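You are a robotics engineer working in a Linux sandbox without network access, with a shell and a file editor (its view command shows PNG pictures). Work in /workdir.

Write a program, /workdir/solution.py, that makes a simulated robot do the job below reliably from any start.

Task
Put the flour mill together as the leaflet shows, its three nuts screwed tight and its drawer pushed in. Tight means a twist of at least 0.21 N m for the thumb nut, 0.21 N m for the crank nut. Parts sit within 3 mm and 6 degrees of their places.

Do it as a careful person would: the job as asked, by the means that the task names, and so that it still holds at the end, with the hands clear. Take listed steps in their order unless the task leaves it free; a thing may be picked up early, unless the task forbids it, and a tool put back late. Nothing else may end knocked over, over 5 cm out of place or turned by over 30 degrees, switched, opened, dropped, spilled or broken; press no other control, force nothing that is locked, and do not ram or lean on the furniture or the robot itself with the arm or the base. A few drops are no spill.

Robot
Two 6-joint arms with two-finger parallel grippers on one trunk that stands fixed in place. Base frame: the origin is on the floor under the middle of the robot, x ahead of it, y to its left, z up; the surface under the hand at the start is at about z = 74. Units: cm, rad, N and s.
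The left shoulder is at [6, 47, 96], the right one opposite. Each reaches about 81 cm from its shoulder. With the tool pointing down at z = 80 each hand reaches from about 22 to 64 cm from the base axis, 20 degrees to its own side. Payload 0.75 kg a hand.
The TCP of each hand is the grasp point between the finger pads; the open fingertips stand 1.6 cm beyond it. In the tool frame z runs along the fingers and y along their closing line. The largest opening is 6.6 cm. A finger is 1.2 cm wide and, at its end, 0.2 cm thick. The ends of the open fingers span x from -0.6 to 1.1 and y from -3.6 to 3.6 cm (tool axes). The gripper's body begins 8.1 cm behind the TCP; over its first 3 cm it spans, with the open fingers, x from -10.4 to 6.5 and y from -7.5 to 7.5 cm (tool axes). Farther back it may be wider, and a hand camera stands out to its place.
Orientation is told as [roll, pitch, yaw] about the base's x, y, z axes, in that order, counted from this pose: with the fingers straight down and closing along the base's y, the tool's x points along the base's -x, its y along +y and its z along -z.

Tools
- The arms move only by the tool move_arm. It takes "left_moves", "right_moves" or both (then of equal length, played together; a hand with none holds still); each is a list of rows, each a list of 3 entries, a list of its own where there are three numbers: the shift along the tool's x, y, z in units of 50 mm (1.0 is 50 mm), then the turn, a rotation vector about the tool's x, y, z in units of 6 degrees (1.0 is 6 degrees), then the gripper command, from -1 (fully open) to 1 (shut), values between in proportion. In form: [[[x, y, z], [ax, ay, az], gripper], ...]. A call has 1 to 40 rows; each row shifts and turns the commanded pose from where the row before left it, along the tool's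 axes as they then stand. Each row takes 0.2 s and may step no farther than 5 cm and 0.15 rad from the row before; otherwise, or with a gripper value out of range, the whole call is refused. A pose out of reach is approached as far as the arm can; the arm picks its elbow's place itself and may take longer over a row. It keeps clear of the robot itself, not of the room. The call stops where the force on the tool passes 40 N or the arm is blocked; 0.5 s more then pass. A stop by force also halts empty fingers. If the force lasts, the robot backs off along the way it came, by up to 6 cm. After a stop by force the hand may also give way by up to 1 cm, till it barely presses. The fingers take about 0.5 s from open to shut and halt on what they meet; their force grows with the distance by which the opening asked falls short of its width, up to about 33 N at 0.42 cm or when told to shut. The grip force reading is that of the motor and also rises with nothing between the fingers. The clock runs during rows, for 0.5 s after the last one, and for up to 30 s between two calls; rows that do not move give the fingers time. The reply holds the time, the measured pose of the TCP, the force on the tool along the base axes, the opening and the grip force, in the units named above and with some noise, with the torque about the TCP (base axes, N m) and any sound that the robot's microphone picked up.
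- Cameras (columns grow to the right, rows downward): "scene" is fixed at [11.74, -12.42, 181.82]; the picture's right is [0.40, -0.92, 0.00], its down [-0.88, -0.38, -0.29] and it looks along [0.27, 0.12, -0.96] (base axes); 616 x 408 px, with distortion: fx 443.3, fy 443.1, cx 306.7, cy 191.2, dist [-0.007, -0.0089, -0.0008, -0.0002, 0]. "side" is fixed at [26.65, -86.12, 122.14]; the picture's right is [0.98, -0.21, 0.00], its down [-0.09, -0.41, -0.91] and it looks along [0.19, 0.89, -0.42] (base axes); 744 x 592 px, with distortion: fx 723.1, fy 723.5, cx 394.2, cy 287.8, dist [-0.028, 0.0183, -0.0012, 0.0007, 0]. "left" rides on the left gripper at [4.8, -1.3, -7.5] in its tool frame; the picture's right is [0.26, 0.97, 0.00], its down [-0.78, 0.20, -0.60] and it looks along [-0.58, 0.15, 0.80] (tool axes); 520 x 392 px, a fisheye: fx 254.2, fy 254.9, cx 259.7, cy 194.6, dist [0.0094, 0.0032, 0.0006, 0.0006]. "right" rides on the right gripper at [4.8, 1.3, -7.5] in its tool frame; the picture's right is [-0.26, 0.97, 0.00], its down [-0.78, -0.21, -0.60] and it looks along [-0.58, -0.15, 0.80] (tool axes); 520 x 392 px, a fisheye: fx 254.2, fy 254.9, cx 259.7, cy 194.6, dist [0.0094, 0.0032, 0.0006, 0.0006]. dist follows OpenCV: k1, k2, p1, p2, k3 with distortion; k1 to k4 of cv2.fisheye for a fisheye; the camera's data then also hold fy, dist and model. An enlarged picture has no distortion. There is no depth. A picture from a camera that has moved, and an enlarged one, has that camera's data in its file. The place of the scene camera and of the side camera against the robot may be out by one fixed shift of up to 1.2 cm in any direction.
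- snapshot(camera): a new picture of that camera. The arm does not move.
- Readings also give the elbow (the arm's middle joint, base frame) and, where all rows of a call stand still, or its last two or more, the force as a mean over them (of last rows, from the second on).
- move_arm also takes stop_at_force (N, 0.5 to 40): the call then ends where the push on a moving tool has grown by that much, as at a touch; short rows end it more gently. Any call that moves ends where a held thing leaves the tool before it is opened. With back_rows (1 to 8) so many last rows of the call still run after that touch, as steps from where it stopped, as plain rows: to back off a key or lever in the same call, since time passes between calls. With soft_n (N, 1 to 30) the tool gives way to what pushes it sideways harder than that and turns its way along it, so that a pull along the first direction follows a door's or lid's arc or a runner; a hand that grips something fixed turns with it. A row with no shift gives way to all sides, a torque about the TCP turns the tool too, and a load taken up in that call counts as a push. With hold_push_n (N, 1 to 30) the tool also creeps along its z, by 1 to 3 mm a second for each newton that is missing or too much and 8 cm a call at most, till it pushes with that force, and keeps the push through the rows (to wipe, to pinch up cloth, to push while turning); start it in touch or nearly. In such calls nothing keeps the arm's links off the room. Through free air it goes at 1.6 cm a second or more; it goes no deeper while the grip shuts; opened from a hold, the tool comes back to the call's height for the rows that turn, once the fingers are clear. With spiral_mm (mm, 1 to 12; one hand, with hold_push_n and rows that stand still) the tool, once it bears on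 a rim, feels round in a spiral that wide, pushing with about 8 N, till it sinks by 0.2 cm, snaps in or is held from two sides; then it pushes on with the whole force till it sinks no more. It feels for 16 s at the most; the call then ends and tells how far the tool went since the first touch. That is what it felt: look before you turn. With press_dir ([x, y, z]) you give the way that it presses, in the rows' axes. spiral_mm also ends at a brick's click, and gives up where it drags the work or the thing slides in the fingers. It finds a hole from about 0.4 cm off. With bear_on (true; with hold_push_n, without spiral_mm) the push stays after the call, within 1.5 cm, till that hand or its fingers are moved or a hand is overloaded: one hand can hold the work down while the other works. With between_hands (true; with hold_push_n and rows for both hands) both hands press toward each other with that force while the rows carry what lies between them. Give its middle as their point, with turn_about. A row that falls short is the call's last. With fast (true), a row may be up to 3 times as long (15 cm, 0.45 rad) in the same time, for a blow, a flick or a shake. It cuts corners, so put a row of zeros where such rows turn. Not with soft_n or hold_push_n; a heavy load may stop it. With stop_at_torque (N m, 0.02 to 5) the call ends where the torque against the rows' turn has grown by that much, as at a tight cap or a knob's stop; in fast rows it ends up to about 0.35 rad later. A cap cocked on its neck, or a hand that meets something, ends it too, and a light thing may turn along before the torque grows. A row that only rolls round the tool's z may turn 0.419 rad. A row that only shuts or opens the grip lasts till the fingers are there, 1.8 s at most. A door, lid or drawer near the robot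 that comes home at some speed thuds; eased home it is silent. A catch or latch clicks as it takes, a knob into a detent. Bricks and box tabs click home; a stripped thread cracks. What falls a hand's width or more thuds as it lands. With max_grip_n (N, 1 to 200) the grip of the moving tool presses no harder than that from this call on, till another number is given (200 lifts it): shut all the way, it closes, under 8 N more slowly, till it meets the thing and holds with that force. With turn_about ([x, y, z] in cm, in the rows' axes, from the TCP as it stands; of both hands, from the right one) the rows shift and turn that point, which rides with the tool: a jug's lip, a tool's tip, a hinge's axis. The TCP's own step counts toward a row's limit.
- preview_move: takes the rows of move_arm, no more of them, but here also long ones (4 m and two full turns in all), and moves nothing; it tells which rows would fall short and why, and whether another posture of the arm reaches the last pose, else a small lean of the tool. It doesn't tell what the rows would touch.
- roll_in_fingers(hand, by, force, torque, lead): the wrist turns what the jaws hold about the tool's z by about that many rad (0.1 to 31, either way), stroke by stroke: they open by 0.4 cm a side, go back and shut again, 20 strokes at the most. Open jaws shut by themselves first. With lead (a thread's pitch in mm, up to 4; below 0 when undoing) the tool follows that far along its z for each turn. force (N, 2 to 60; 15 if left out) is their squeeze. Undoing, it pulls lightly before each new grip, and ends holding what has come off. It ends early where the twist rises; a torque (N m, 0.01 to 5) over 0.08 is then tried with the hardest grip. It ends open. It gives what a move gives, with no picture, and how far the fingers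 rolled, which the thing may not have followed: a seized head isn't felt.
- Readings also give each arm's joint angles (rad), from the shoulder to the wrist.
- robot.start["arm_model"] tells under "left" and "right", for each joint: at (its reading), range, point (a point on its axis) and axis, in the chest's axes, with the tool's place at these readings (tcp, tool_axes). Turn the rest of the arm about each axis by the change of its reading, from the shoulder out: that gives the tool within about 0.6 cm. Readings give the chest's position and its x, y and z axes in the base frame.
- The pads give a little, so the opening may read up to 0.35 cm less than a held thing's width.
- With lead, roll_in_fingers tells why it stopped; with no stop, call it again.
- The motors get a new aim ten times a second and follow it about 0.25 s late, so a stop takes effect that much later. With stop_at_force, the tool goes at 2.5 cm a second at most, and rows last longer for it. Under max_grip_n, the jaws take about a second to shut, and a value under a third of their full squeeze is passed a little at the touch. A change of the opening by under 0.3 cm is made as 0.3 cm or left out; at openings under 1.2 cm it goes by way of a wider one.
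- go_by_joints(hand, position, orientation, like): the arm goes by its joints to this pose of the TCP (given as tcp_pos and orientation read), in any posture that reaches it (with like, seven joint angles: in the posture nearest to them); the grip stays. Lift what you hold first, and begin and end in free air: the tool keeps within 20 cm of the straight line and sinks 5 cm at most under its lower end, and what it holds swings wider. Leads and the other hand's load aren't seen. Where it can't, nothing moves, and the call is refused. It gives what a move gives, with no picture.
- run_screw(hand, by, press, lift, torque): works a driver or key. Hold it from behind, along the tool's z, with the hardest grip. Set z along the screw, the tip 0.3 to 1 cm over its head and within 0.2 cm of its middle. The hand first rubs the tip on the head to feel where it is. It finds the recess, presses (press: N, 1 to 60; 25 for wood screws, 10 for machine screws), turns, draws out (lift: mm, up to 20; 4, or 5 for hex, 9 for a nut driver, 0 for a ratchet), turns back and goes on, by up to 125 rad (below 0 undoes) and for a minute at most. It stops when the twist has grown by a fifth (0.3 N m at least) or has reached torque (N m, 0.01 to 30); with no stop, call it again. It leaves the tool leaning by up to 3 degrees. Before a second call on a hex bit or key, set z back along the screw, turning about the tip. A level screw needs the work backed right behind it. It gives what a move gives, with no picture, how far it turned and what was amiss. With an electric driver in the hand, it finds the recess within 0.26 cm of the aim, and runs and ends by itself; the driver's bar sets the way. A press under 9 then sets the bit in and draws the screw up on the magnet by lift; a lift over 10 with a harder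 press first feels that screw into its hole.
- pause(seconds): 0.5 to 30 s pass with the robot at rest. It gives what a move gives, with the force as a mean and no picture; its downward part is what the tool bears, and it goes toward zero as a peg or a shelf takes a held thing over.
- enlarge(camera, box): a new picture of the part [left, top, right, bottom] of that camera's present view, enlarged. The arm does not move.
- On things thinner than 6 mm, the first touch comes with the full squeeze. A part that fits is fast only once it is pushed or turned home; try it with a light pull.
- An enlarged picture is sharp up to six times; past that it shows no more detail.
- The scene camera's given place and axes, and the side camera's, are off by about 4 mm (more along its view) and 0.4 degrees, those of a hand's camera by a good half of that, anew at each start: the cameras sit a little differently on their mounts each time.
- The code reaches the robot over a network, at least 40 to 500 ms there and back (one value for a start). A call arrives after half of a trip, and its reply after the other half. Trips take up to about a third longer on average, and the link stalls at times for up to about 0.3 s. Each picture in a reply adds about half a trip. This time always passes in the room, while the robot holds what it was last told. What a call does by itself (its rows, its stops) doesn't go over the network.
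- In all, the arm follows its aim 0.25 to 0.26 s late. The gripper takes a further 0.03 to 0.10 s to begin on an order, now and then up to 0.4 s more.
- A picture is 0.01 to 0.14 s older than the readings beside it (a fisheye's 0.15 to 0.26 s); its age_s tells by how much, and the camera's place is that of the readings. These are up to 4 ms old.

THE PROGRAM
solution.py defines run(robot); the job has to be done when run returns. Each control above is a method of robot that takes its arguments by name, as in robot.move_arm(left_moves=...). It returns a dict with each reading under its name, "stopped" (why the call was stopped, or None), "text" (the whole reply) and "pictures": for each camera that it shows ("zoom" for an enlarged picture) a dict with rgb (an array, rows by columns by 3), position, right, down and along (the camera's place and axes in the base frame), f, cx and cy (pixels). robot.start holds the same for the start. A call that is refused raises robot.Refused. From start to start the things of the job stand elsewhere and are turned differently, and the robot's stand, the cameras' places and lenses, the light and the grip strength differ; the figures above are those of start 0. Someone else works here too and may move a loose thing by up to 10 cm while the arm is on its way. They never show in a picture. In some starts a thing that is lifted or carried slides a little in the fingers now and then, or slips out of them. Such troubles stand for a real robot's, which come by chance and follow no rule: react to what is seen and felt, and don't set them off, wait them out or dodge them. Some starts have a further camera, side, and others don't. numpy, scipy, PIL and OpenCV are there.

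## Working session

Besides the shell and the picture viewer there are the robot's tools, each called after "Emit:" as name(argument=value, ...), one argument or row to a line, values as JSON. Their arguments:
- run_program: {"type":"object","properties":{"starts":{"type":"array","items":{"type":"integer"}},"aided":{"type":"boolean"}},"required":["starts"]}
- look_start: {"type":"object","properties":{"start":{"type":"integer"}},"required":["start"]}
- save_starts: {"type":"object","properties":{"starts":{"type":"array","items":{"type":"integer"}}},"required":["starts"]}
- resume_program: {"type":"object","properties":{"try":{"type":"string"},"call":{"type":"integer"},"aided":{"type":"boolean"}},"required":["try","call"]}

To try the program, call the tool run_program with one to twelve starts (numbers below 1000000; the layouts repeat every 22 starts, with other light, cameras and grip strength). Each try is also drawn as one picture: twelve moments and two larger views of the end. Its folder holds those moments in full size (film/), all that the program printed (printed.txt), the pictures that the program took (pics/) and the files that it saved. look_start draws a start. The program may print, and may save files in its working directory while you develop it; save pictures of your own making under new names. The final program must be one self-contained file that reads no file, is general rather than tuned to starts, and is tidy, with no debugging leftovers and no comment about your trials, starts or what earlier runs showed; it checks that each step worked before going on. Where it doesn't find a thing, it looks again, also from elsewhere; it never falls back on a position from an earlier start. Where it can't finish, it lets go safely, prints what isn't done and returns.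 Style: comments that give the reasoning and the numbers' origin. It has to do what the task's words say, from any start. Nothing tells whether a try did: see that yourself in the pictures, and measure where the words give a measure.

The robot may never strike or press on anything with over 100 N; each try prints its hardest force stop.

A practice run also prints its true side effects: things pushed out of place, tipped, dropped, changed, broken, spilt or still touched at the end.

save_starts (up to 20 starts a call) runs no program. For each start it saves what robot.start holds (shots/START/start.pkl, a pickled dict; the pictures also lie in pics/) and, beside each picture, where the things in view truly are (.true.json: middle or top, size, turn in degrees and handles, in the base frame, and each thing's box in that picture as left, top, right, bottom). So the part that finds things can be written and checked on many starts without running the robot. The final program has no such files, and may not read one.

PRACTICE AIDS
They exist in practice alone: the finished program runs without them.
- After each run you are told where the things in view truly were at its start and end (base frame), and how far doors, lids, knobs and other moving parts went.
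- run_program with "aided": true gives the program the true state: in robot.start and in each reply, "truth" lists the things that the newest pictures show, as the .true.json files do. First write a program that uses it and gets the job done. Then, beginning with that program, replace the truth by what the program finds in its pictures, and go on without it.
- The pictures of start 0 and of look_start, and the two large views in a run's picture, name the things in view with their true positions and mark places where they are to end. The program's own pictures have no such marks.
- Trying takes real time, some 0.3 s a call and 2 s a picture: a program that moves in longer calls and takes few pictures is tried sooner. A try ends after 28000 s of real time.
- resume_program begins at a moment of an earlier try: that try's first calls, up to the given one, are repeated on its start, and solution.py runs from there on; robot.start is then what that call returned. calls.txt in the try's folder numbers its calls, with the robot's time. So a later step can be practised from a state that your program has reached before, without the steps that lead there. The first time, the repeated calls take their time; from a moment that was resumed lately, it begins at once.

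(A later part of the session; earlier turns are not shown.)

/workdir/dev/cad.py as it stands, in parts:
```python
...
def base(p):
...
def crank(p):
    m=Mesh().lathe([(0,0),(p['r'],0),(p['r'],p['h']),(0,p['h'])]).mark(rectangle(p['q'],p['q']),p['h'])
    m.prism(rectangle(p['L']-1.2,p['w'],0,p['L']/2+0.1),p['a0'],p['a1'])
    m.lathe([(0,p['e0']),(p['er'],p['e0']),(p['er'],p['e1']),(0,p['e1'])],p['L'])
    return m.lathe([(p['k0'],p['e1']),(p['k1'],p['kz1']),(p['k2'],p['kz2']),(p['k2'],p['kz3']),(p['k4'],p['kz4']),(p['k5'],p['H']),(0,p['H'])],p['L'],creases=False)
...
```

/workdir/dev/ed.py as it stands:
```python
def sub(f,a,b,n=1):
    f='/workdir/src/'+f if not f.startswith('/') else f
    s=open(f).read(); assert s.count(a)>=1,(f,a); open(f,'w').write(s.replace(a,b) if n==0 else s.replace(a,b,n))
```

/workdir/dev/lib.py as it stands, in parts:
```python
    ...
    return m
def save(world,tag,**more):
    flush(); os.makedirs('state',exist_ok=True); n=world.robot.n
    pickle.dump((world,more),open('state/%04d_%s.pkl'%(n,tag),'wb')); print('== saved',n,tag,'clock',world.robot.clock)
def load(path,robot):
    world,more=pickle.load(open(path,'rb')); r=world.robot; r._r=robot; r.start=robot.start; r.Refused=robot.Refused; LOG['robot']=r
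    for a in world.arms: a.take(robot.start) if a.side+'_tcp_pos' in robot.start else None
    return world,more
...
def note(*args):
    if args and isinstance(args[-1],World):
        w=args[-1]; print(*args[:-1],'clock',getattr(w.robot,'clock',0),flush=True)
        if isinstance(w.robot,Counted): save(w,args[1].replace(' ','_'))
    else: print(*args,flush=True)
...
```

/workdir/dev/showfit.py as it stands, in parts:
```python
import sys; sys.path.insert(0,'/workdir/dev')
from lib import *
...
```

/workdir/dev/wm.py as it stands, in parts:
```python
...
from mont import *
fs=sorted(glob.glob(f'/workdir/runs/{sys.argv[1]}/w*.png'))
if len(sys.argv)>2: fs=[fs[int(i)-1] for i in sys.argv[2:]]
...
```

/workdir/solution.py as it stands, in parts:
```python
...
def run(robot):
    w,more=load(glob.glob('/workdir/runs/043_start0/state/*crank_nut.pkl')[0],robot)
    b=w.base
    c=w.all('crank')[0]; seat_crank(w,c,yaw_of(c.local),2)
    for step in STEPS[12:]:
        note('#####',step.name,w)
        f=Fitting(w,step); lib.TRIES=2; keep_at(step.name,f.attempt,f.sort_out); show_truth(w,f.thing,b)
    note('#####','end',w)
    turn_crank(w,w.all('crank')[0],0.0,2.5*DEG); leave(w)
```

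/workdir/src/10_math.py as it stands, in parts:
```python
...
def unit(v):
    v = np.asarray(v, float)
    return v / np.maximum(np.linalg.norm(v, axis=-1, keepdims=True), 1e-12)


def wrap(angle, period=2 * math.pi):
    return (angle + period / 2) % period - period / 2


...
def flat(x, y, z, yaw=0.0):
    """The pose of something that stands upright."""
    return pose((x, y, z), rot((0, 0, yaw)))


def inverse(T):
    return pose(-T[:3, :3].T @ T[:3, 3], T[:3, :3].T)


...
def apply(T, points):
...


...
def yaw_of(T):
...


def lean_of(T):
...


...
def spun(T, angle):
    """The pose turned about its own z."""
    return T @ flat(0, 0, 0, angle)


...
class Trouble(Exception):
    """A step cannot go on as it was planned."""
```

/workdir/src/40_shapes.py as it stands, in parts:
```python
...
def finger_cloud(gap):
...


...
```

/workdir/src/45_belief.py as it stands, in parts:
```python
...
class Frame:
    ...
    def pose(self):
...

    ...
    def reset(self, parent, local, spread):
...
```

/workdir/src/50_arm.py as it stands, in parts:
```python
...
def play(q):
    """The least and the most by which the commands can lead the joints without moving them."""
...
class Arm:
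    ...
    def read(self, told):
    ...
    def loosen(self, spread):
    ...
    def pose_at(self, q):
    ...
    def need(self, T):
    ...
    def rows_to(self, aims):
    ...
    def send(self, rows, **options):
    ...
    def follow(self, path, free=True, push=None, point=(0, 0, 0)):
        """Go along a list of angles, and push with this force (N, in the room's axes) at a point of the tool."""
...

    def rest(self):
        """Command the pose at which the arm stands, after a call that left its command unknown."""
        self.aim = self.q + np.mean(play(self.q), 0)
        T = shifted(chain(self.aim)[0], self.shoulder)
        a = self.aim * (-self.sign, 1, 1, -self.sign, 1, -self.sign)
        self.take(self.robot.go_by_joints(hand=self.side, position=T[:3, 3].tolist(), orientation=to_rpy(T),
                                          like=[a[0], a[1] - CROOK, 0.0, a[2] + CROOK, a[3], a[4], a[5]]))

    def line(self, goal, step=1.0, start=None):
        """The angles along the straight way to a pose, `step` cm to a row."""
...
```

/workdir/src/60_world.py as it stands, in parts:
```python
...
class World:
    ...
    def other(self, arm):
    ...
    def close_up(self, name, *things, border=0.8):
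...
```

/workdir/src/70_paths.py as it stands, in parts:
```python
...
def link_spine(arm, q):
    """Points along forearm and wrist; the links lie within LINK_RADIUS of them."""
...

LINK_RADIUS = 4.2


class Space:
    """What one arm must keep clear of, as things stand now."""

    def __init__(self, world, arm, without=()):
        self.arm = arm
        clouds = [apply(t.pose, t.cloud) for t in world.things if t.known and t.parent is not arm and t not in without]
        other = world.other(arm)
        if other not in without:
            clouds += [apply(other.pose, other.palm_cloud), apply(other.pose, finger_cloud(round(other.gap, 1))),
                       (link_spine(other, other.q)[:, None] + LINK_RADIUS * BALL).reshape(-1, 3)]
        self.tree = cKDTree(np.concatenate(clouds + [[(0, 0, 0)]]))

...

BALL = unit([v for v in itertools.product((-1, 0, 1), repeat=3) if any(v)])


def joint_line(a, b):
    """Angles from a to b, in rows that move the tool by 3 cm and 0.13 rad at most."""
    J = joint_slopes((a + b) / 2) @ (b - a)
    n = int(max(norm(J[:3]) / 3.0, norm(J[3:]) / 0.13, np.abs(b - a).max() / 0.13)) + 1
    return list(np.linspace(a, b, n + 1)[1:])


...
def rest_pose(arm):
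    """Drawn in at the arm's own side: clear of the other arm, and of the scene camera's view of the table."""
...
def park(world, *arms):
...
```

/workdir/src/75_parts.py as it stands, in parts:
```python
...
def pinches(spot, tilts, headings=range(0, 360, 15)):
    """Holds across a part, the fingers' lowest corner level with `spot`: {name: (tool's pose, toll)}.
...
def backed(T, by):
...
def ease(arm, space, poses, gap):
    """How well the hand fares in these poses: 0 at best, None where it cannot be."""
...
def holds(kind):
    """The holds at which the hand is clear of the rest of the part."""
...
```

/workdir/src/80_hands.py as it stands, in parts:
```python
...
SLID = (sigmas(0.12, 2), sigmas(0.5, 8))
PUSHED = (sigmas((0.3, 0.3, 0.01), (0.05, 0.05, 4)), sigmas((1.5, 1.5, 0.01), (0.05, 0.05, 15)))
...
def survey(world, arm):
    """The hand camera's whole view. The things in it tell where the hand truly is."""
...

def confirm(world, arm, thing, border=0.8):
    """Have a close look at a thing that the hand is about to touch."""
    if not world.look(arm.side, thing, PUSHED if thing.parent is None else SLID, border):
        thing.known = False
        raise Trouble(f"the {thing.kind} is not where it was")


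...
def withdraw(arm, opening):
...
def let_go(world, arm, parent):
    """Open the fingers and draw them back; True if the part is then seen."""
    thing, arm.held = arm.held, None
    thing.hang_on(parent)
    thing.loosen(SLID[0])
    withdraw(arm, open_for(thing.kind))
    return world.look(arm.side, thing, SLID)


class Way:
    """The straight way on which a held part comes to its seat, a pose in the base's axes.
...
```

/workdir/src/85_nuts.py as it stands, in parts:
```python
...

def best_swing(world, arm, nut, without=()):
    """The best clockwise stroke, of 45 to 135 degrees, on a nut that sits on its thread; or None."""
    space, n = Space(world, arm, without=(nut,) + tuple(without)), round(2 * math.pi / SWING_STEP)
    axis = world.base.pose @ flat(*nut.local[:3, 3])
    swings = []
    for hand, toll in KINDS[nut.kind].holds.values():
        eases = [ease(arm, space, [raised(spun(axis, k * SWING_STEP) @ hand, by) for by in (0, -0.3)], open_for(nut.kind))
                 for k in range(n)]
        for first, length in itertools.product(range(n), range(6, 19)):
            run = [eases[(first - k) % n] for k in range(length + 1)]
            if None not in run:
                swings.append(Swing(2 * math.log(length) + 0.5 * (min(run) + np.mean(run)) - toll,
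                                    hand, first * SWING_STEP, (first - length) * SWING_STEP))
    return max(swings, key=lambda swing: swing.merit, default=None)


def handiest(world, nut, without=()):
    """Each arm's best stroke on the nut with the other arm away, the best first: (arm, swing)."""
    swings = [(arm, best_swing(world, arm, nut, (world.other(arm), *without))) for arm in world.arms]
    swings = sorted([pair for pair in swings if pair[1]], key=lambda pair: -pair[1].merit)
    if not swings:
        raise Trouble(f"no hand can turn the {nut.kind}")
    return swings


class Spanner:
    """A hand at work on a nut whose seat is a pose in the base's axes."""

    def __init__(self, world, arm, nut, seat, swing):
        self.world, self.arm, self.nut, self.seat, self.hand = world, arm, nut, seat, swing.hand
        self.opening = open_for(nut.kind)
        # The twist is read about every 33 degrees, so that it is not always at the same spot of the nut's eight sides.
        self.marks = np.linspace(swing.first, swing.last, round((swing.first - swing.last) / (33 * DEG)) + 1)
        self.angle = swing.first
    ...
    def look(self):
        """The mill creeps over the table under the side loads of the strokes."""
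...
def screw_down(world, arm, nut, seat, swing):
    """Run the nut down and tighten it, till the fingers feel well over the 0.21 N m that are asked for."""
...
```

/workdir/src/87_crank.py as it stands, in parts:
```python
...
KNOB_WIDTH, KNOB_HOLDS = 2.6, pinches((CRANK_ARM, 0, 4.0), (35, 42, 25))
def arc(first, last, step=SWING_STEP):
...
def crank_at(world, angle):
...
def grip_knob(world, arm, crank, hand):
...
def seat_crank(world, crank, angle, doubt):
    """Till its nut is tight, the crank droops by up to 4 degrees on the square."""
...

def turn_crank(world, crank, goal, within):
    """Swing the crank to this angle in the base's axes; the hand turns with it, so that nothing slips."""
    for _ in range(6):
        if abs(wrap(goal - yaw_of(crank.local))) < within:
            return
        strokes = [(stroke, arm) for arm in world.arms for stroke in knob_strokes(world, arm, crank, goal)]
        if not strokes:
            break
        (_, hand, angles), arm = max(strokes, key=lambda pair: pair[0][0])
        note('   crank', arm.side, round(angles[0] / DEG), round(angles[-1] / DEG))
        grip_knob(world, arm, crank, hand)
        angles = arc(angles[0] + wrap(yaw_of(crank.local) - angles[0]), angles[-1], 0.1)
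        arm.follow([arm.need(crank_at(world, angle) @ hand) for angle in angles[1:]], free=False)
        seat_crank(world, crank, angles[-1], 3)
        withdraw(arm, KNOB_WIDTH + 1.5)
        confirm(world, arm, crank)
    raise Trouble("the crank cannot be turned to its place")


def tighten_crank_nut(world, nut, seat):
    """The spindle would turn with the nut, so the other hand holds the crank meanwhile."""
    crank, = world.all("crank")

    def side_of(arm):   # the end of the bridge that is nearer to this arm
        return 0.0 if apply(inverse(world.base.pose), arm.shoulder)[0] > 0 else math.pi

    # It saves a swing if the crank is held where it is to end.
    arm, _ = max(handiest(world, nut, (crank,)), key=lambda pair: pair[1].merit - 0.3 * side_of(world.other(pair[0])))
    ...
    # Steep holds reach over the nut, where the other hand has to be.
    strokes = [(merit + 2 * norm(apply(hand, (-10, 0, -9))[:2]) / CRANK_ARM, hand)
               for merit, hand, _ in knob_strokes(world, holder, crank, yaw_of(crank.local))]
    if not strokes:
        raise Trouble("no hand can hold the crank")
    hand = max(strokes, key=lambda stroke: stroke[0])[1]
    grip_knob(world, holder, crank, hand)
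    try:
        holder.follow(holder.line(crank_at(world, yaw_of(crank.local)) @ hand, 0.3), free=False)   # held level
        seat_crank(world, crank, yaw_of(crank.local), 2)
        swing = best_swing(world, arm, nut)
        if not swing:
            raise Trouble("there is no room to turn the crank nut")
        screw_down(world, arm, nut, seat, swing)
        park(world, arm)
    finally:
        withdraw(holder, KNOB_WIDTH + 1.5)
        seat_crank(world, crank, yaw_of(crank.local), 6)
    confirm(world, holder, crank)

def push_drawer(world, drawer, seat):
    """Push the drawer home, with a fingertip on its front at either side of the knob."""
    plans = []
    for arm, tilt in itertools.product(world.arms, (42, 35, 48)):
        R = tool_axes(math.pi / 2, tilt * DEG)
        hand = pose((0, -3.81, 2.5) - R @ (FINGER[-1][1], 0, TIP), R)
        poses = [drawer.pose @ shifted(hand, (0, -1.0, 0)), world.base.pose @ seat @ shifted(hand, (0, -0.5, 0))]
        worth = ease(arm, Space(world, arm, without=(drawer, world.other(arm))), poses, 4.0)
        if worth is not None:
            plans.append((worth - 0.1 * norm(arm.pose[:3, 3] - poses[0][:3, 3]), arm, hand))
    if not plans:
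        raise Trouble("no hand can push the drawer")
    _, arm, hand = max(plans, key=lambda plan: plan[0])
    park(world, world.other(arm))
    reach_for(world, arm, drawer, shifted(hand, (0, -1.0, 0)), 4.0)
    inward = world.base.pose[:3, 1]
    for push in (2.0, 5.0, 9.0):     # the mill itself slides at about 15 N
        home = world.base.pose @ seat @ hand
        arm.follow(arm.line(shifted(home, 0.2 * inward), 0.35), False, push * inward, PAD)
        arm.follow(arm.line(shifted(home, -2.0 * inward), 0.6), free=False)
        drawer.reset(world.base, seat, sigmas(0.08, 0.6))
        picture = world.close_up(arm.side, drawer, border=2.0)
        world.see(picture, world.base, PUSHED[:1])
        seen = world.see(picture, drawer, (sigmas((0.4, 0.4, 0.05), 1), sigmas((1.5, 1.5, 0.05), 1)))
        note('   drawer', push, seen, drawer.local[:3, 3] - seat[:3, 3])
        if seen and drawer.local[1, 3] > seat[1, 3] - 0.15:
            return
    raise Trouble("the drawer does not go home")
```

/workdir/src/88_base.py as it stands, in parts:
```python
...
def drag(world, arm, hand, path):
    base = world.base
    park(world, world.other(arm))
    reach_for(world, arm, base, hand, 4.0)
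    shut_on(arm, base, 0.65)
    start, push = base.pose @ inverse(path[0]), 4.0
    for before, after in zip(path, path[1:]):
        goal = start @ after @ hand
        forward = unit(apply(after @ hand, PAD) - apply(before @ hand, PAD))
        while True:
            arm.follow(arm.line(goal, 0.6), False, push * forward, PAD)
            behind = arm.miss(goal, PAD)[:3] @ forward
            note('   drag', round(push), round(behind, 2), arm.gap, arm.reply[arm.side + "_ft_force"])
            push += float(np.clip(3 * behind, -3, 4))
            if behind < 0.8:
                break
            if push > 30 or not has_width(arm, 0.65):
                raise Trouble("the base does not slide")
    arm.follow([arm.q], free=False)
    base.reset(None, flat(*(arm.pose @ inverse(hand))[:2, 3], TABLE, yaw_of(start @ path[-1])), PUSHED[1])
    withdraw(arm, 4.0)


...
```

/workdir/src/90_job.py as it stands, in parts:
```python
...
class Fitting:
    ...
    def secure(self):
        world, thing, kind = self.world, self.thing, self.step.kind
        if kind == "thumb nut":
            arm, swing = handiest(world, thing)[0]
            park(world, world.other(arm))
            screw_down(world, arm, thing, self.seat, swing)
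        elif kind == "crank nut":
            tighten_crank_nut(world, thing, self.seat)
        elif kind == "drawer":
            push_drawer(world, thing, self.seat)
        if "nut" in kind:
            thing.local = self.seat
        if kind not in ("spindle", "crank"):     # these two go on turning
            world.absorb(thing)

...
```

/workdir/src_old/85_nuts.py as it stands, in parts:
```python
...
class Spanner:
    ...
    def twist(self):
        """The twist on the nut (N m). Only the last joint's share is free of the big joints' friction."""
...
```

View /workdir/pics/m.png

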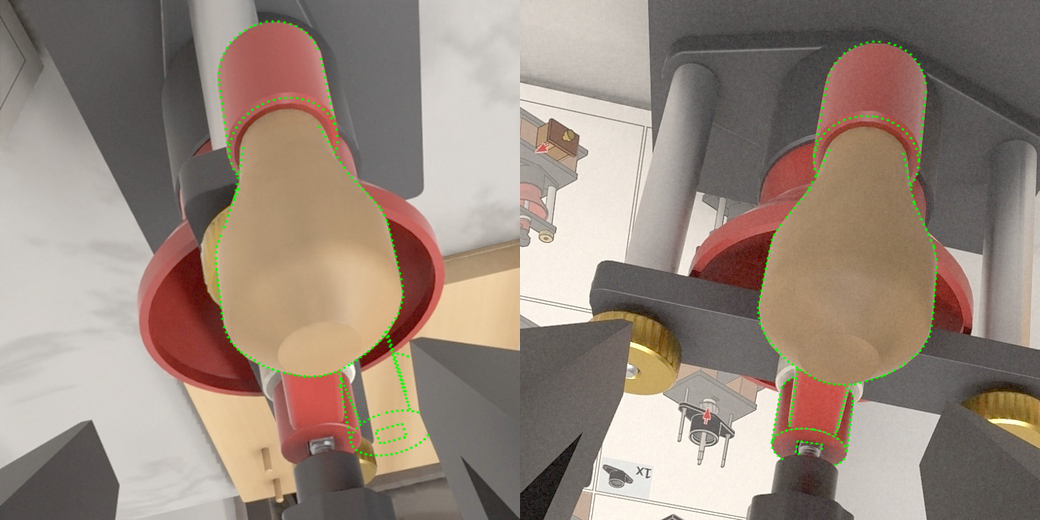

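```bash
cd /workdir; cat > /tmp/e2.py <<'EOF'
import sys; sys.path.insert(0,'/workdir/dev')
from ed import sub
sub('80_hands.py','''def confirm(world, arm, thing, border=0.8):
    """Have a close look at a thing that the hand is about to touch."""
    if not world.look(arm.side, thing, PUSHED if thing.parent is None else SLID, border):
''','''def inspect(world, arm, thing, border=0.8):
    """Have a close look at a thing that is not in the hand; if it is on the mill, at the mill first."""
    picture = world.close_up(arm.side, thing, border=border)
    if thing.parent is None:
        return world.see(picture, thing, PUSHED)
    world.see(picture, world.base, PUSHED[:1])
    return world.see(picture, thing, SLID)


def confirm(world, arm, thing, border=0.8):
    if not inspect(world, arm, thing, border):
''')
sub('80_hands.py','''    return world.look(arm.side, thing, SLID)


class Way''','''    return inspect(world, arm, thing)


class Way''')
sub('50_arm.py','''    def rest(self):''','''    def relax(self):
        """Take the push off, so that the hand does not spring forward as it opens."""
        self.send(self.rows_to([np.clip(self.aim, *(self.q + edge for edge in play(self.q)))]))

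    def rest(self):''')
sub('88_base.py','    arm.follow([arm.q], free=False)\n','    arm.relax()\n')
sub('87_crank.py','''        angles = arc(angles[0] + wrap(yaw_of(crank.local) - angles[0]), angles[-1], 0.1)
        arm.follow([arm.need(crank_at(world, angle) @ hand) for angle in angles[1:]], free=False)
        seat_crank(world, crank, angles[-1], 3)
        withdraw(arm, KNOB_WIDTH + 1.5)
        confirm(world, arm, crank)
''','''        lead_crank(world, arm, crank, hand, angles[0] + wrap(yaw_of(crank.local) - angles[0]), angles[-1])
        withdraw(arm, KNOB_WIDTH + 1.5)
        survey(world, arm)
        confirm(world, arm, crank)
''')
sub('87_crank.py','''def turn_crank(''','''def lead_crank(world, arm, crank, hand, first, last):
    """The burr drags and the arm is soft, so the hand is led on by as much as it stays behind."""
    angles = arc(first, last, 0.1)[1:]
    for _ in range(3):
        arm.follow([arm.need(crank_at(world, angle) @ hand) for angle in angles], free=False)
        x, y, _ = apply(inverse(world.base.pose) @ arm.pose @ inverse(hand), (CRANK_ARM, 0, 4.0))
        behind = wrap(last - math.atan2(y, x))
        note('      behind', behind / DEG)
        if abs(behind) < 1.0 * DEG:
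            break
        angles = angles[-1] + np.clip(behind, -0.1, 0.1) * np.array([0.5, 0.9])
    arm.relax()
    world.base.loosen(PUSHED[0] / 3)
    seat_crank(world, crank, last - behind, 2)


def turn_crank(''')
sub('87_crank.py','''        holder.follow(holder.line(crank_at(world, yaw_of(crank.local)) @ hand, 0.3), free=False)   # held level
        seat_crank(world, crank, yaw_of(crank.local), 2)
''','''        lead_crank(world, holder, crank, hand, yaw_of(crank.local), yaw_of(crank.local))     # to hold it level
''')
EOF
python3 /tmp/e2.py; sed -i 's/^def save(world,tag/import atexit; atexit.register(flush)\ndef save(world,tag/' dev/lib.py
```

```text
(no output)
```

Emit:
resume_program(
  try="043_start0",
  call=839,
  aided=true,
)

```text
start 0: the program crashed; ended at 1277 s after 103 calls; force stops 0; side effects: none; picture: runs/045_start0/film.png
truly, at the start (base frame, cm): flour mill base middle [46.5, -2.0, 83.5], turned -92.0 degrees; flour drawer middle [38.0, -36.5, 76.2], turned 87.0 degrees; bushing middle [46.3, 39.1, 76.9], turned -93.0 degrees; bushing middle [46.0, 33.1, 76.9], turned -93.0 degrees; spindle middle [52.5, 22.8, 82.1], turned -93.0 degrees; cone burr middle [45.1, 25.7, 77.6], turned -93.0 degrees; burr housing middle [29.4, -10.7, 76.3], turned -30.0 degrees; hopper middle [39.7, -24.7, 76.6], turned -153.0 degrees; spacer middle [53.8, 38.8, 80.4], turned -93.0 degrees; spacer middle [53.5, 32.8, 80.4], turned -93.0 degrees; bridge bar middle [38.5, 33.5, 77.2], turned -93.0 degrees; crank middle [48.8, -26.3, 76.9], turned 87.0 degrees; thumb nut middle [34.8, 11.6, 74.7], turned 65.0 degrees; thumb nut middle [30.4, 1.7, 74.7], turned -32.0 degrees; crank nut middle [38.4, 21.5, 77.3], turned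 87.0 degrees; mill parts board middle [45.9, 30.1, 76.0], turned -93.0 degrees
truly, at the end (base frame, cm): flour mill base middle [47.2, -2.8, 83.5], turned -90.0 degrees; flour drawer middle [38.0, -36.5, 76.2], turned 87.0 degrees; bushing middle [47.2, -2.9, 91.4], turned 138.0 degrees; spindle middle [47.2, -2.9, 87.7], turned -4.0 degrees; cone burr middle [47.1, -2.7, 83.8], turned -4.0 degrees; burr housing middle [47.2, -2.9, 83.1], turned 90.0 degrees; hopper middle [47.3, -2.9, 87.3], turned -91.0 degrees; spacer middle [47.2, 2.8, 86.0], turned 178.0 degrees; spacer middle [47.2, -8.4, 86.0], turned -177.0 degrees; bridge bar middle [47.2, -2.8, 90.9], turned 90.0 degrees; crank middle [46.9, -8.0, 95.1], turned -94.0 degrees; thumb nut middle [47.2, 2.8, 92.1], turned -78.0 degrees; thumb nut middle [47.2, -8.4, 92.1], turned -5.0 degrees; crank nut middle [47.2, -3.0, 96.3], turned 145.0 degrees; flour mill leaflet middle [64.9, -21.7, 87.3], turned -89.0 degrees; mill parts board middle [45.9, 30.2, 76.0], turned -93.0 degrees
4632
   fit 911 leaflet   ri f 254 sup 0.32 odd 3.9 n  138 d [ 6.8 -2.1 -2.5 -0.4 -0.1 -0.1] 0.09s
   fit 911 leaflet   ri f 254 sup 0.67 odd 3.2 n   91 d [-7.2 -4.  -0.7 -0.1  0.1  8.9] 0.05s
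   fit 911 mill      ri f 254 sup 0.46 odd 1.6 n  297 d [-1.5  0.7 -0.7  0.1 -0.  -0.7] 0.21s
   fit 912 mill      ri f 808 sup 0.55 odd 2.4 n  248 d [ 0.7 -0.5  0.8 -0.2  0.1  0.1] 0.22s
   fit 912 crank     ri f 808 sup 0.54 odd 3.1 n  314 d [ 0.8 -0.7  0.9  0.1  4.5 -2. ] 0.16s
   fit 916 mill      ri f 254 sup 0.45 odd 2.2 n  111 d [ 0.7 -2.6 -0.8 -0.1 -0.   0. ] 0.15s
   fit 917 mill      ri f 422 sup 0.62 odd 2.2 n  419 d [-0.2  1.1 -0.9  0.2  0.1 -0.1] 0.23s
   fit 917 crank     ri f 422 sup 0.69 odd 4.9 n  411 d [-0.   0.3  0.4 -0.3 -0.2  0.1] 0.08s
   fit 920 mill      ri f 487 sup 0.55 odd 1.6 n  343 d [-0.2 -0.2 -0.2 -0.  -0.1  0.1] 0.22s
   fit 920 crank     ri f 487 sup 0.69 odd 2.7 n  331 d [ 0.1  0.1  0.3  0.  -0.1 -0.1] 0.06s
      behind 0.9022300852449043
crank nut: there is no room to turn the crank nut; trying again
   fit 931 mill      ri f 254 sup 0.45 odd 0.6 n  109 d [ 0.1 -0.7 -0.1 -0.  -0.  -0.1] 0.14s
   fit 932 mill      ri f 419 sup 0.57 odd 1.9 n  354 d [ 0.6  0.9 -0.6  0.1 -0.1 -0.1] 0.23s
   fit 932 crank     ri f 419 sup 0.67 odd 1.6 n  418 d [ 0.4 -0.3  0.4  0.2  3.6  0.2] 0.12s
   fit 935 mill      ri f 484 sup 0.58 odd 0.9 n  335 d [ 0.1 -0.2 -0.2 -0.  -0.1  0.1] 0.20s
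   fit 935 crank     ri f 484 sup 0.70 odd 2.5 n  328 d [ 0.2 -0.1  0.5 -0.2  0.4  0.1] 0.06s
      behind 0.3958467110714322
Traceback (most recent call last):
  File "solution.py", line 10, in run
    f=Fitting(w,step); lib.TRIES=2; keep_at(step.name,f.attempt,f.sort_out); show_truth(w,f.thing,b)
                                    ~~~~~~~^^^^^^^^^^^^^^^^^^^^^^^^^^^^^^^^
  File "/workdir/src/90_job.py", line 197, in keep_at
    return attempt()
  File "/workdir/src/90_job.py", line 172, in attempt
    self.secure()
    ~~~~~~~~~~~^^
  File "/workdir/src/90_job.py", line 128, in secure
    tighten_crank_nut(world, thing, self.seat)
    ~~~~~~~~~~~~~~~~~^^^^^^^^^^^^^^^^^^^^^^^^^
  File "/workdir/src/87_crank.py", line 103, in tighten_crank_nut
    raise Trouble("there is no room to turn the crank nut")
lib.Trouble: there is no room to turn the crank nut
```

```bash
cd /workdir; cat > dev/off.py <<'EOF'
"""Offline helpers: a world without a robot."""
import sys; sys.path.insert(0,'/workdir/dev')
import lib
from lib import *
def load_off(path):
    w,more=pickle.load(open(glob.glob('/workdir/runs/'+path)[0],'rb')); return w
def put(arm,T,gap=None):
    arm.q=arm.need(T); arm._pose=None
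    if gap is not None: arm.gap=gap
EOF
cat > /tmp/t1.py <<'EOF'
import sys; sys.path.insert(0,'/workdir/dev')
from off import *
w=load_off('043_start0/state/*crank_nut.pkl'); L,R=w.arms; b=w.base
crank=w.all('crank')[0]; nut=w.all('crank nut')[0]; nut.reset(b,flat(0,0,20.9),SLID[0])
for ang in (0,):
  seat_crank(w,crank,ang*DEG,2)
  put(L,rest_pose(L))
  sp=Space(w,L,without=(nut,R))
  axis=b.pose@flat(0,0,20.9)
  for (h,t),(hand,toll) in KINDS['crank nut'].holds.items():
    es=[ease(L,sp,[spun(axis,k*SWING_STEP)@hand],4.4) for k in range(48)]
    print(t,' '.join('%d:%.1f'%(round(wrap(yaw_of(b.pose)+k*SWING_STEP+h*DEG)/DEG),e) for k,e in enumerate(es) if e is not None))
  sp=Space(w,R,without=(crank,L))
  for (h,t),(hand,toll) in pinches((CRANK_ARM,0,4.0),(35,42,50,58)).items():
    T=crank_at(w,ang*DEG)@hand; e=ease(R,sp,[T,backed(T,HOVER)],4.1)
    if e is None: continue
    put(R,T,2.5); t0=time.time(); s=best_swing(w,L,nut)
    print(h,t,'ease %.2f'%e,R.q.round(2),s and (round(s.merit,2),round((s.first-s.last)/DEG),round(lean_of(s.hand@pose(R=FINGERS_DOWN))/DEG)),'%.1fs'%(time.time()-t0))
EOF
python3 /tmp/t1.py
```

```text
35 -67:-0.0 -60:-0.0 -52:-0.0 -45:-0.0 -37:-0.0 -30:-0.1 -22:-0.4 -15:-0.7 -7:-1.2 -90:-1.0 -82:-0.5 -75:-0.2
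42 -67:-0.0 -60:-0.0 -52:-0.0 -45:-0.0 -37:-0.0 -30:-0.1 -22:-0.1 -15:-0.1 -7:-0.5 0:-1.2 -97:-0.8 -90:-0.3 -82:-0.1 -75:-0.1
25 -60:-1.3 -52:-1.2 -45:-1.3
15 
45 42 ease -1.42 [ 0.95  0.96  0.63 -0.76  1.69  1.63] None 0.2s
45 50 ease -1.28 [ 0.99  0.98  0.65 -0.89  1.7   1.68] None 0.2s
45 58 ease -1.34 [ 1.02  1.01  0.68 -1.02  1.72  1.73] None 0.2s
60 35 ease -0.19 [ 0.92  0.79  0.87 -0.65  1.44  1.44] None 0.2s
60 42 ease -0.24 [ 0.95  0.79  0.93 -0.78  1.42  1.53] None 0.2s
60 50 ease -0.30 [ 0.99  0.8   0.99 -0.93  1.41  1.63] None 0.2s
60 58 ease -0.38 [ 1.03  0.82  1.04 -1.07  1.42  1.73] None 0.2s
75 35 ease -0.16 [ 0.9   0.68  1.07 -0.63  1.22  1.25] None 0.2s
75 42 ease -0.22 [ 0.94  0.66  1.15 -0.78  1.17  1.38] None 0.2s
75 50 ease -0.31 [ 0.98  0.65  1.24 -0.97  1.14  1.54] None 0.2s
75 58 ease -0.41 [ 1.01  0.66  1.3  -1.15  1.14  1.7 ] None 0.2s
90 35 ease -0.12 [ 0.86  0.59  1.22 -0.58  1.02  1.01] (np.float64(2.86), 45, 42) 0.2s
90 42 ease -0.18 [ 0.89  0.56  1.32 -0.76  0.93  1.17] (np.float64(2.86), 45, 42) 0.2s
90 50 ease -0.30 [ 0.93  0.54  1.42 -1.    0.86  1.4 ] (np.float64(2.87), 45, 42) 0.2s
90 58 ease -0.45 [ 0.96  0.54  1.51 -1.26  0.85  1.66] (np.float64(2.87), 45, 42) 0.2s
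105 35 ease -0.06 [ 0.81  0.52  1.32 -0.45  0.84  0.68] (np.float64(3.32), 60, 42) 0.2s
105 42 ease -0.12 [ 0.83  0.48  1.43 -0.64  0.7   0.86] (np.float64(3.25), 60, 42) 0.2s
105 50 ease -0.59 [ 0.86  0.45  1.55 -0.95  0.59  1.18] (np.float64(3.23), 52, 42) 0.2s
105 58 ease -0.96 [ 0.88  0.45  1.65 -1.37  0.55  1.6 ] (np.float64(3.43), 60, 42) 0.2s
120 35 ease -0.01 [ 0.74  0.49  1.37 -0.22  0.73  0.25] (np.float64(3.71), 68, 42) 0.2s
120 42 ease -0.49 [ 0.75  0.44  1.5  -0.33  0.54  0.35] (np.float64(3.72), 68, 42) 0.3s
120 50 ease -1.16 [ 0.76  0.41  1.62 -0.62  0.34  0.65] (np.float64(3.89), 75, 42) 0.4s
135 35 ease -0.00 [ 0.67  0.48  1.38  0.08  0.72 -0.26] (np.float64(4.01), 82, 42) 0.4s
135 42 ease -0.53 [ 0.66  0.44  1.5   0.16  0.53 -0.33] (np.float64(4.24), 75, 42) 0.4s
135 50 ease -1.21 [ 0.66  0.4   1.63  0.38  0.31 -0.56] (np.float64(4.31), 90, 42) 0.4s
150 35 ease -0.05 [ 0.6   0.51  1.33  0.33  0.81 -0.71] (np.float64(4.31), 90, 42) 0.2s
150 42 ease -0.20 [ 0.58  0.47  1.45  0.52  0.66 -0.89] (np.float64(4.32), 82, 42) 0.2s
150 50 ease -0.72 [ 0.56  0.44  1.57  0.85  0.53 -1.22] (np.float64(4.32), 82, 42) 0.2s
150 58 ease -1.14 [ 0.54  0.43  1.67  1.32  0.48 -1.69] (np.float64(4.32), 82, 42) 0.3s
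165 35 ease -0.10 [ 0.55  0.57  1.24  0.48  0.98 -1.06] (np.float64(4.32), 82, 42) 0.3s
165 42 ease -0.17 [ 0.52  0.54  1.34  0.67  0.88 -1.23] (np.float64(4.32), 82, 42) 0.3s
165 50 ease -0.28 [ 0.48  0.52  1.45  0.92  0.81 -1.48] (np.float64(4.32), 82, 42) 0.2s
165 58 ease -0.45 [ 0.45  0.52  1.54  1.21  0.79 -1.76] (np.float64(4.32), 82, 42) 0.2s
180 35 ease -0.15 [ 0.51  0.66  1.1   0.55  1.18 -1.32] (np.float64(4.32), 82, 42) 0.2s
180 42 ease -0.21 [ 0.47  0.64  1.18  0.71  1.12 -1.46] (np.float64(4.32), 82, 42) 0.3s
180 50 ease -0.30 [ 0.43  0.63  1.27  0.9   1.08 -1.63] (np.float64(4.32), 82, 42) 0.2s
180 58 ease -0.41 [ 0.4   0.64  1.34  1.1   1.08 -1.81] (np.float64(4.32), 82, 42) 0.3s
195 35 ease -0.18 [ 0.49  0.77  0.91  0.57  1.4  -1.52] (np.float64(4.32), 82, 42) 0.2s
195 42 ease -0.23 [ 0.45  0.77  0.97  0.71  1.37 -1.61] (np.float64(4.32), 82, 42) 0.2s
195 50 ease -0.30 [ 0.41  0.77  1.04  0.86  1.36 -1.72] (np.float64(4.32), 82, 42) 0.2s
195 58 ease -0.37 [ 0.37  0.79  1.09  1.01  1.37 -1.84] (np.float64(4.32), 82, 42) 0.2s
210 35 ease -1.19 [ 0.48  0.92  0.65  0.57  1.64 -1.67] (np.float64(4.32), 82, 42) 0.2s
210 42 ease -1.02 [ 0.45  0.93  0.69  0.69  1.64 -1.72] (np.float64(4.32), 82, 42) 0.2s
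210 50 ease -0.87 [ 0.41  0.95  0.72  0.83  1.64 -1.78] (np.float64(4.32), 82, 42) 0.2s
210 58 ease -0.77 [ 0.38  0.97  0.75  0.96  1.66 -1.84] (np.float64(4.32), 82, 42) 0.2s
```

```bash
cd /workdir; cat > /tmp/e3.py <<'EOF'
import sys,re; sys.path.insert(0,'/workdir/dev')
from ed import sub
sub('70_paths.py','''LINK_RADIUS = 4.2

''','''LINK_RADIUS = 4.2
BALL = unit([v for v in itertools.product((-1, 0, 1), repeat=3) if any(v)])


def body_cloud(arm, q, gap):
    T = arm.pose_at(q)
    return np.concatenate([apply(T, arm.palm_cloud), apply(T, finger_cloud(round(gap, 1))),
                           (link_spine(arm, q)[:, None] + LINK_RADIUS * BALL).reshape(-1, 3)])

''')
sub('70_paths.py','''BALL = unit([v for v in itertools.product((-1, 0, 1), repeat=3) if any(v)])


def joint_line''','def joint_line')
sub('70_paths.py','''    def __init__(self, world, arm, without=()):''','''    def __init__(self, world, arm, without=(), also=()):''')
sub('70_paths.py','''            clouds += [apply(other.pose, other.palm_cloud), apply(other.pose, finger_cloud(round(other.gap, 1))),
                       (link_spine(other, other.q)[:, None] + LINK_RADIUS * BALL).reshape(-1, 3)]
        self.tree = cKDTree(np.concatenate(clouds + [[(0, 0, 0)]]))''','''            clouds.append(body_cloud(other, other.q, other.gap))
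        self.tree = cKDTree(np.concatenate([*clouds, *also, [(0, 0, 0)]]))''')
sub('85_nuts.py','''def best_swing(world, arm, nut, without=()):''','''def best_swing(world, arm, nut, without=(), also=()):''')
sub('85_nuts.py','''Space(world, arm, without=(nut,) + tuple(without)), round''','''Space(world, arm, (nut, *without), also), round''')
s=open('/workdir/src/85_nuts.py').read()
a=s.index('def handiest'); b=s.index('class Spanner')
s=s[:a]+s[b:]
s+='''

def tighten_thumb_nut(world, nut, seat):
    swings = [(best_swing(world, arm, nut, (world.other(arm),)), arm) for arm in world.arms]
    swing, arm = max(swings, key=lambda pair: pair[0].merit if pair[0] else -np.inf)
    if not swing:
        raise Trouble("no hand can turn the thumb nut")
    park(world, world.other(arm))
    screw_down(world, arm, nut, seat, swing)
'''
open('/workdir/src/85_nuts.py','w').write(s)
sub('90_job.py','''            arm, swing = handiest(world, thing)[0]
            park(world, world.other(arm))
            screw_down(world, arm, thing, self.seat, swing)
''','''            tighten_thumb_nut(world, thing, self.seat)
''')
s=open('/workdir/src/87_crank.py').read()
a=s.index('def tighten_crank_nut'); b=s.index('def push_drawer')
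s=s[:a]+'''def holding_plans(world, nut, holder):
    """How this hand can hold the knob while the other turns the nut: (merit, holder, the crank's angle, hand)."""
    crank, = world.all("crank")
    # The crank lies along the bridge, toward the holder; best where it is also to end.
    angle = 0.0 if apply(inverse(world.base.pose), holder.shoulder)[0] > 0 else math.pi
    arm = world.other(holder)
    space = Space(world, holder, (crank, arm))
    for hand, toll in KNOB_HOLDS.values():
        # The soft arm gives way by about 2 cm under the nut's twist.
        poses = [crank_at(world, angle - give) @ hand for give in (0, 2 / CRANK_ARM)]
        worth = ease(holder, space, poses + [backed(poses[0], HOVER)], KNOB_WIDTH + 1.5)
        if worth is not None and worth > -1.5:
            clouds = [body_cloud(holder, holder.need(T), KNOB_WIDTH) for T in poses]
            swing = best_swing(world, arm, nut, (crank, holder), clouds + [apply(crank_at(world, angle), crank.cloud)])
            if swing:
                yield swing.merit + worth - toll - 0.3 * angle, holder, angle, hand


def tighten_crank_nut(world, nut, seat):
    """The spindle would turn with the nut, so the other hand holds the crank meanwhile."""
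    crank, = world.all("crank")
    plans = [plan for holder in world.arms for plan in holding_plans(world, nut, holder)]
    if not plans:
        raise Trouble("no hand can hold the crank while the other turns its nut")
    _, holder, angle, hand = max(plans, key=lambda plan: plan[0])
    turn_crank(world, crank, angle, 6 * DEG)
    grip_knob(world, holder, crank, hand)
    try:
        lead_crank(world, holder, crank, hand, angle + wrap(yaw_of(crank.local) - angle), angle)
        arm, given = world.other(holder), holder.need(crank_at(world, angle - 2 / CRANK_ARM) @ hand)
        swing = best_swing(world, arm, nut, also=[body_cloud(holder, given, KNOB_WIDTH)])
        if not swing:
            raise Trouble("there is no room to turn the crank nut")
        screw_down(world, arm, nut, seat, swing)
        park(world, arm)
    finally:
        withdraw(holder, KNOB_WIDTH + 1.5)
        seat_crank(world, crank, yaw_of(crank.local), 6)
    confirm(world, holder, crank)


'''+s[b:]
open('/workdir/src/87_crank.py','w').write(s)
EOF
python3 /tmp/e3.py
cat > /tmp/t1.py <<'EOF'
import sys; sys.path.insert(0,'/workdir/dev')
from off import *
w=load_off('043_start0/state/*crank_nut.pkl'); L,R=w.arms; b=w.base
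crank=w.all('crank')[0]; nut=w.all('crank nut')[0]; nut.reset(b,flat(0,0,20.9),SLID[0])
t0=time.time()
for h in w.arms:
  for p in sorted(holding_plans(w,nut,h),key=lambda p:-p[0])[:4]: print(round(p[0],2),h.side,p[2],[k for k,v in KNOB_HOLDS.items() if v[0] is p[3]])
print(time.time()-t0)
EOF
python3 /tmp/t1.py
```

```text
3.85 left 3.141592653589793 [(195, 35)]
3.82 left 3.141592653589793 [(210, 35)]
3.75 left 3.141592653589793 [(180, 35)]
3.72 left 3.141592653589793 [(195, 42)]
4.21 right 0.0 [(165, 35)]
4.17 right 0.0 [(180, 35)]
4.14 right 0.0 [(195, 35)]
4.09 right 0.0 [(150, 35)]
19.772106409072876
```

Emit:
resume_program(
  try="043_start0",
  call=839,
  aided=true,
)

```text
start 0: the program ran to its end; ended at 1733 s after 371 calls; force stops 0; side effects: none; picture: runs/046_start0/film.png
truly, at the start (base frame, cm): flour mill base middle [46.5, -2.0, 83.5], turned -92.0 degrees; flour drawer middle [38.0, -36.5, 76.2], turned 87.0 degrees; bushing middle [46.3, 39.1, 76.9], turned -93.0 degrees; bushing middle [46.0, 33.1, 76.9], turned -93.0 degrees; spindle middle [52.5, 22.8, 82.1], turned -93.0 degrees; cone burr middle [45.1, 25.7, 77.6], turned -93.0 degrees; burr housing middle [29.4, -10.7, 76.3], turned -30.0 degrees; hopper middle [39.7, -24.7, 76.6], turned -153.0 degrees; spacer middle [53.8, 38.8, 80.4], turned -93.0 degrees; spacer middle [53.5, 32.8, 80.4], turned -93.0 degrees; bridge bar middle [38.5, 33.5, 77.2], turned -93.0 degrees; crank middle [48.8, -26.3, 76.9], turned 87.0 degrees; thumb nut middle [34.8, 11.6, 74.7], turned 65.0 degrees; thumb nut middle [30.4, 1.7, 74.7], turned -32.0 degrees; crank nut middle [38.4, 21.5, 77.3], turned 87.0 degrees; mill parts board middle [45.9, 30.1, 76.0], turned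 -93.0 degrees
truly, at the end (base frame, cm): flour mill base middle [47.2, -2.8, 83.5], turned -90.0 degrees; flour drawer middle [45.0, -2.7, 77.4], turned -90.0 degrees; bushing middle [47.2, -2.9, 91.4], turned 145.0 degrees; spindle middle [47.2, -2.8, 87.7], turned -2.0 degrees; cone burr middle [47.2, -2.8, 83.8], turned -2.0 degrees; burr housing middle [47.2, -2.8, 83.1], turned 90.0 degrees; hopper middle [47.3, -2.9, 87.3], turned -91.0 degrees; spacer middle [47.2, 2.8, 86.0], turned 178.0 degrees; spacer middle [47.2, -8.4, 86.0], turned -176.0 degrees; bridge bar middle [47.2, -2.8, 90.9], turned 90.0 degrees; crank middle [47.4, -7.8, 95.3], turned -88.0 degrees; thumb nut middle [47.2, 2.8, 92.1], turned -78.0 degrees; thumb nut middle [47.2, -8.4, 92.1], turned -5.0 degrees; crank nut middle [47.2, -3.0, 95.7], turned 18.0 degrees; pusher middle [36.1, -63.8, 79.6], turned -90.0 degrees; pusher middle [44.1, -63.8, 79.6], turned -90.0 degrees
 0.61 odd 1.1 n  810 d [-0.  -0.1  1.4  0.1 -0.4  0.1] 0.11s
   fit 1173 mill      ri f 254 sup 0.64 odd 1.5 n  449 d [-0.3 -0.8  0.3  0.2  0.1  0. ] 0.27s
   fit 1174 drawer    ri f 328 sup 0.62 odd 0.3 n  804 d [-0.   0.  -0.   0.  -0.1 -0. ] 0.15s
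   fit 1174 mill      ri f 328 sup 0.70 odd 1.4 n  350 d [-0.3  0.3  0.   0.   0.   0. ] 0.11s
  gate 9.5
   fit 1177 drawer    ri f 328 sup 0.62 odd 0.1 n  804 d [ 0.  0.  0. -0. -0.  0.] 0.18s
   fit 1177 mill      ri f 328 sup 0.71 odd 0.5 n  329 d [-0.1 -0.1  0.   0.  -0.   0. ] 0.11s
      over [-0.08 -0.02 10.13] [-0.13  0.51  0.24]
      over [0.01 0.08 9.71] [-0.13  0.21  0.18]
      sink 9.71 -> 9.41 push 0 [-0.06  0.05  9.41] [ 0.01  0.39 -0.26] [-0.1, 0.7, 0.7]
      sink 9.41 -> 9.11 push 0 [ 0.04 -0.08  9.16] [ 0.01  0.15 -0.26] [-0.2, -0.7, 2.2]
      sink 9.16 -> 7.66 push 0 [-0.07 -0.1   7.68] [-0.17 -0.18 -0.14] [-3.4, -7.8, 1.4]
      sink 7.68 -> 6.18 push 0 [-0.06 -0.06  6.22] [-0.07 -0.35  0.09] [-4.1, -6.9, 1.3]
      sink 6.22 -> 4.72 push 0 [-0.03  0.01  4.71] [ 0.02 -0.31  0.05] [-4.1, -6.9, 1.9]
      sink 4.71 -> 4.30 push 0 [ 0.01 -0.06  4.42] [-0.11 -0.34 -0.23] [-3.4, -4.3, 2.5]
   seat [ 0.04 -0.04  4.17] [-0.06 -0.12 -0.06]
   fit 1190 mill      ri f 460 sup 0.70 odd 2.1 n  333 d [ 0.2  0.4 -0.8  0.  -0.1 -0. ] 0.18s
   fit 1190 drawer    ri f 460 sup 0.58 odd 3.3 n  653 d [ 1.  -0.1 -2.6  4.7 -0.2  0.3] 0.13s
   check drawer 0.13 -0.04 4.22 4.6 0
   fit 1194 mill      ri f 254 sup 0.60 odd 1.5 n  428 d [ 0.4 -0.3  0.4  0.1  0.1 -0. ] 0.19s
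   fit 1195 mill      ri f 702 sup 0.71 odd 2.9 n  288 d [-0.6  0.1 -0.1  0.  -0.   0.1] 0.10s
   fit 1195 drawer    ri f 702 sup 0.38 odd 3.0 n  555 d [ 0.9 -0.2 -0.1  0.2  0.2 -0.1] 0.13s
   fit 1195 drawer    ri f 702 sup 0.59 odd 2.7 n  579 d [ 1.   0.9 -0.5  4.8  0.2 -0. ] 0.10s
   fit 1198 mill      ri f 653 sup 0.81 odd 1.2 n  234 d [-0.4  0.1  0.5  0.   0.   0.1] 0.13s
   fit 1198 drawer    ri f 653 sup 0.61 odd 4.6 n  455 d [ 0.3 -0.1  0.1 -0.6 -0.1 -0. ] 0.05s
   fit 1207 mill      ri f 437 sup 0.59 odd 1.3 n  295 d [ 0.4 -0.1 -0.5  0.  -0.1 -0. ] 0.23s
   fit 1207 drawer    ri f 437 sup 0.44 odd 1.6 n  388 d [-0.2  0.4 -0.9 -0.5  0.2  0.2] 0.09s
   drawer 2.0 True [-0.02  0.04 -0.09]
   truth drawer [45.0, -2.7, 77.4] yaw -90.0 tilt 0 | belief [45.26 -2.74 77.33] yaw -90.6 tilt 0.5
   truth base [47.2, -2.8, 83.5] yaw -90.0 tilt 0 | belief [46.39 -2.75 85.49] yaw -90.7 tilt 0.1
##### end clock 1723.6
== saved 1208 end clock 1723.6
```

```bash
cd /workdir; grep -v '   fit' runs/046_start0/printed.txt | cut -c1-170 | head -90
```

```text
##### crank nut clock 1123.2
== saved 839 crank_nut clock 1123.2
  take crank nut left (22.5, 35) -0.49 315 15
  gate 1.1
      sink 2.23 -> 1.85 push 0 [ 0.   -0.01  2.05] [ 0.09 -0.55 -0.19] [9.3, -10.3, 1.2]
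      over [-0.02  0.02  2.01] [-0.19 -0.43 -0.1 ]
      over [-0.02  0.02  1.69] [-0.15 -0.54  0.01]
      sink 1.69 -> 1.39 push 0 [0.03 0.04 1.4 ] [-0.11 -0.64 -0.  ] [7.9, -9.2, 1.5]
      sink 1.40 -> 1.10 push 0 [0.03 0.04 1.32] [-0.07 -0.75 -0.01] [6.1, -8.4, 1.9]
      sink 1.32 -> 1.02 push 2 [-0.06  0.01  0.63] [-0.21  0.29  0.15] [-7.4, 9.7, -0.7]
   seat [-0.06  0.01  0.63] [-0.21  0.29  0.15]
   check crank nut -0.11 -0.06 0.7 1.0 15
   crank left 180 281
      behind -0.11010573727173605
   crank right -86 0
      behind 0.8860500224874123
      behind 0.3612487888539466
   swing left [ 60.    18.75 -22.5 ] idle [-0.02  0.06]
   stroke 0 h 0.67 gap 2.71 twist 0.07
   stroke 1 h 0.64 gap 2.74 twist 0.01
   stroke 2 h 0.63 gap 2.71 twist 0.06
   stroke 3 h 0.61 gap 2.71 twist 0.02
   stroke 4 h 0.59 gap 2.71 twist 0.11
   stroke 5 h 0.56 gap 2.74 twist 0.01
   stroke 6 h 0.54 gap 2.71 twist 0.04
   stroke 7 h 0.52 gap 2.71 twist 0.01
   stroke 8 h 0.49 gap 2.71 twist 0.00
   stroke 9 h 0.47 gap 2.74 twist 0.04
   stroke 10 h 0.47 gap 2.71 twist 0.07
   stroke 11 h 0.44 gap 2.74 twist 0.01
   stroke 12 h 0.40 gap 2.71 twist 0.05
   stroke 13 h 0.38 gap 2.71 twist 0.05
   stroke 14 h 0.36 gap 2.71 twist 0.03
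   stroke 15 h 0.33 gap 2.71 twist 0.02
   stroke 16 h 0.32 gap 2.71 twist 0.02
   stroke 17 h 0.30 gap 2.71 twist -0.04
   stroke 18 h 0.28 gap 2.71 twist 0.04
   stroke 19 h 0.25 gap 2.71 twist 0.05
   stroke 20 h 0.23 gap 2.71 twist 0.00
   stroke 21 h 0.21 gap 2.71 twist 0.04
   stroke 22 h 0.18 gap 2.71 twist -0.02
   stroke 23 h 0.16 gap 2.71 twist 0.02
   stroke 24 h 0.15 gap 2.71 twist 0.01
   stroke 25 h 0.13 gap 2.71 twist 0.12
   stroke 26 h 0.12 gap 2.71 twist 0.08
   stroke 26 h 0.11 gap 2.71 twist 0.09
   stroke 27 h 0.09 gap 2.71 twist 0.19
   stroke 27 h 0.07 gap 2.71 twist 0.25
   stroke 28 h 0.04 gap 2.71 twist 0.42
   truth crank nut [47.2, -3.0, 95.7] yaw 18.0 tilt 1 | belief [47.42 -2.7  95.61] yaw -90.8 tilt 0.2
   truth base [47.2, -2.8, 83.5] yaw -90.0 tilt 0 | belief [47.41 -2.73 85.49] yaw -90.8 tilt 0.2
##### drawer clock 1612.9
== saved 1123 drawer clock 1612.9
  aside drawer [30.99  0.  ] -120
  take drawer right (90, 12) -1.49 0 0
      sink 0.72 -> 0.42 push 0 [ 0.06 -0.    0.37] [ 0.1  -0.47  0.  ] [-3.9, -9.5, 1.1]
      sink 0.37 -> 0.07 push 0 [0.02 0.06 0.03] [ 0.17 -0.69 -0.05] [-4.1, -8.3, 1.3]
      sink 0.03 -> -0.27 push 0 [-0.17 -0.   -0.  ] [ 0.02 -0.08  0.08] [1.7, 6.4, 8.5]
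  take drawer right (90, 35) -1.59 0 0
  gate 9.5
      over [-0.08 -0.02 10.13] [-0.13  0.51  0.24]
      over [0.01 0.08 9.71] [-0.13  0.21  0.18]
      sink 9.71 -> 9.41 push 0 [-0.06  0.05  9.41] [ 0.01  0.39 -0.26] [-0.1, 0.7, 0.7]
      sink 9.41 -> 9.11 push 0 [ 0.04 -0.08  9.16] [ 0.01  0.15 -0.26] [-0.2, -0.7, 2.2]
      sink 9.16 -> 7.66 push 0 [-0.07 -0.1   7.68] [-0.17 -0.18 -0.14] [-3.4, -7.8, 1.4]
      sink 7.68 -> 6.18 push 0 [-0.06 -0.06  6.22] [-0.07 -0.35  0.09] [-4.1, -6.9, 1.3]
      sink 6.22 -> 4.72 push 0 [-0.03  0.01  4.71] [ 0.02 -0.31  0.05] [-4.1, -6.9, 1.9]
      sink 4.71 -> 4.30 push 0 [ 0.01 -0.06  4.42] [-0.11 -0.34 -0.23] [-3.4, -4.3, 2.5]
   seat [ 0.04 -0.04  4.17] [-0.06 -0.12 -0.06]
   check drawer 0.13 -0.04 4.22 4.6 0
   drawer 2.0 True [-0.02  0.04 -0.09]
   truth drawer [45.0, -2.7, 77.4] yaw -90.0 tilt 0 | belief [45.26 -2.74 77.33] yaw -90.6 tilt 0.5
   truth base [47.2, -2.8, 83.5] yaw -90.0 tilt 0 | belief [46.39 -2.75 85.49] yaw -90.7 tilt 0.1
##### end clock 1723.6
== saved 1208 end clock 1723.6
```

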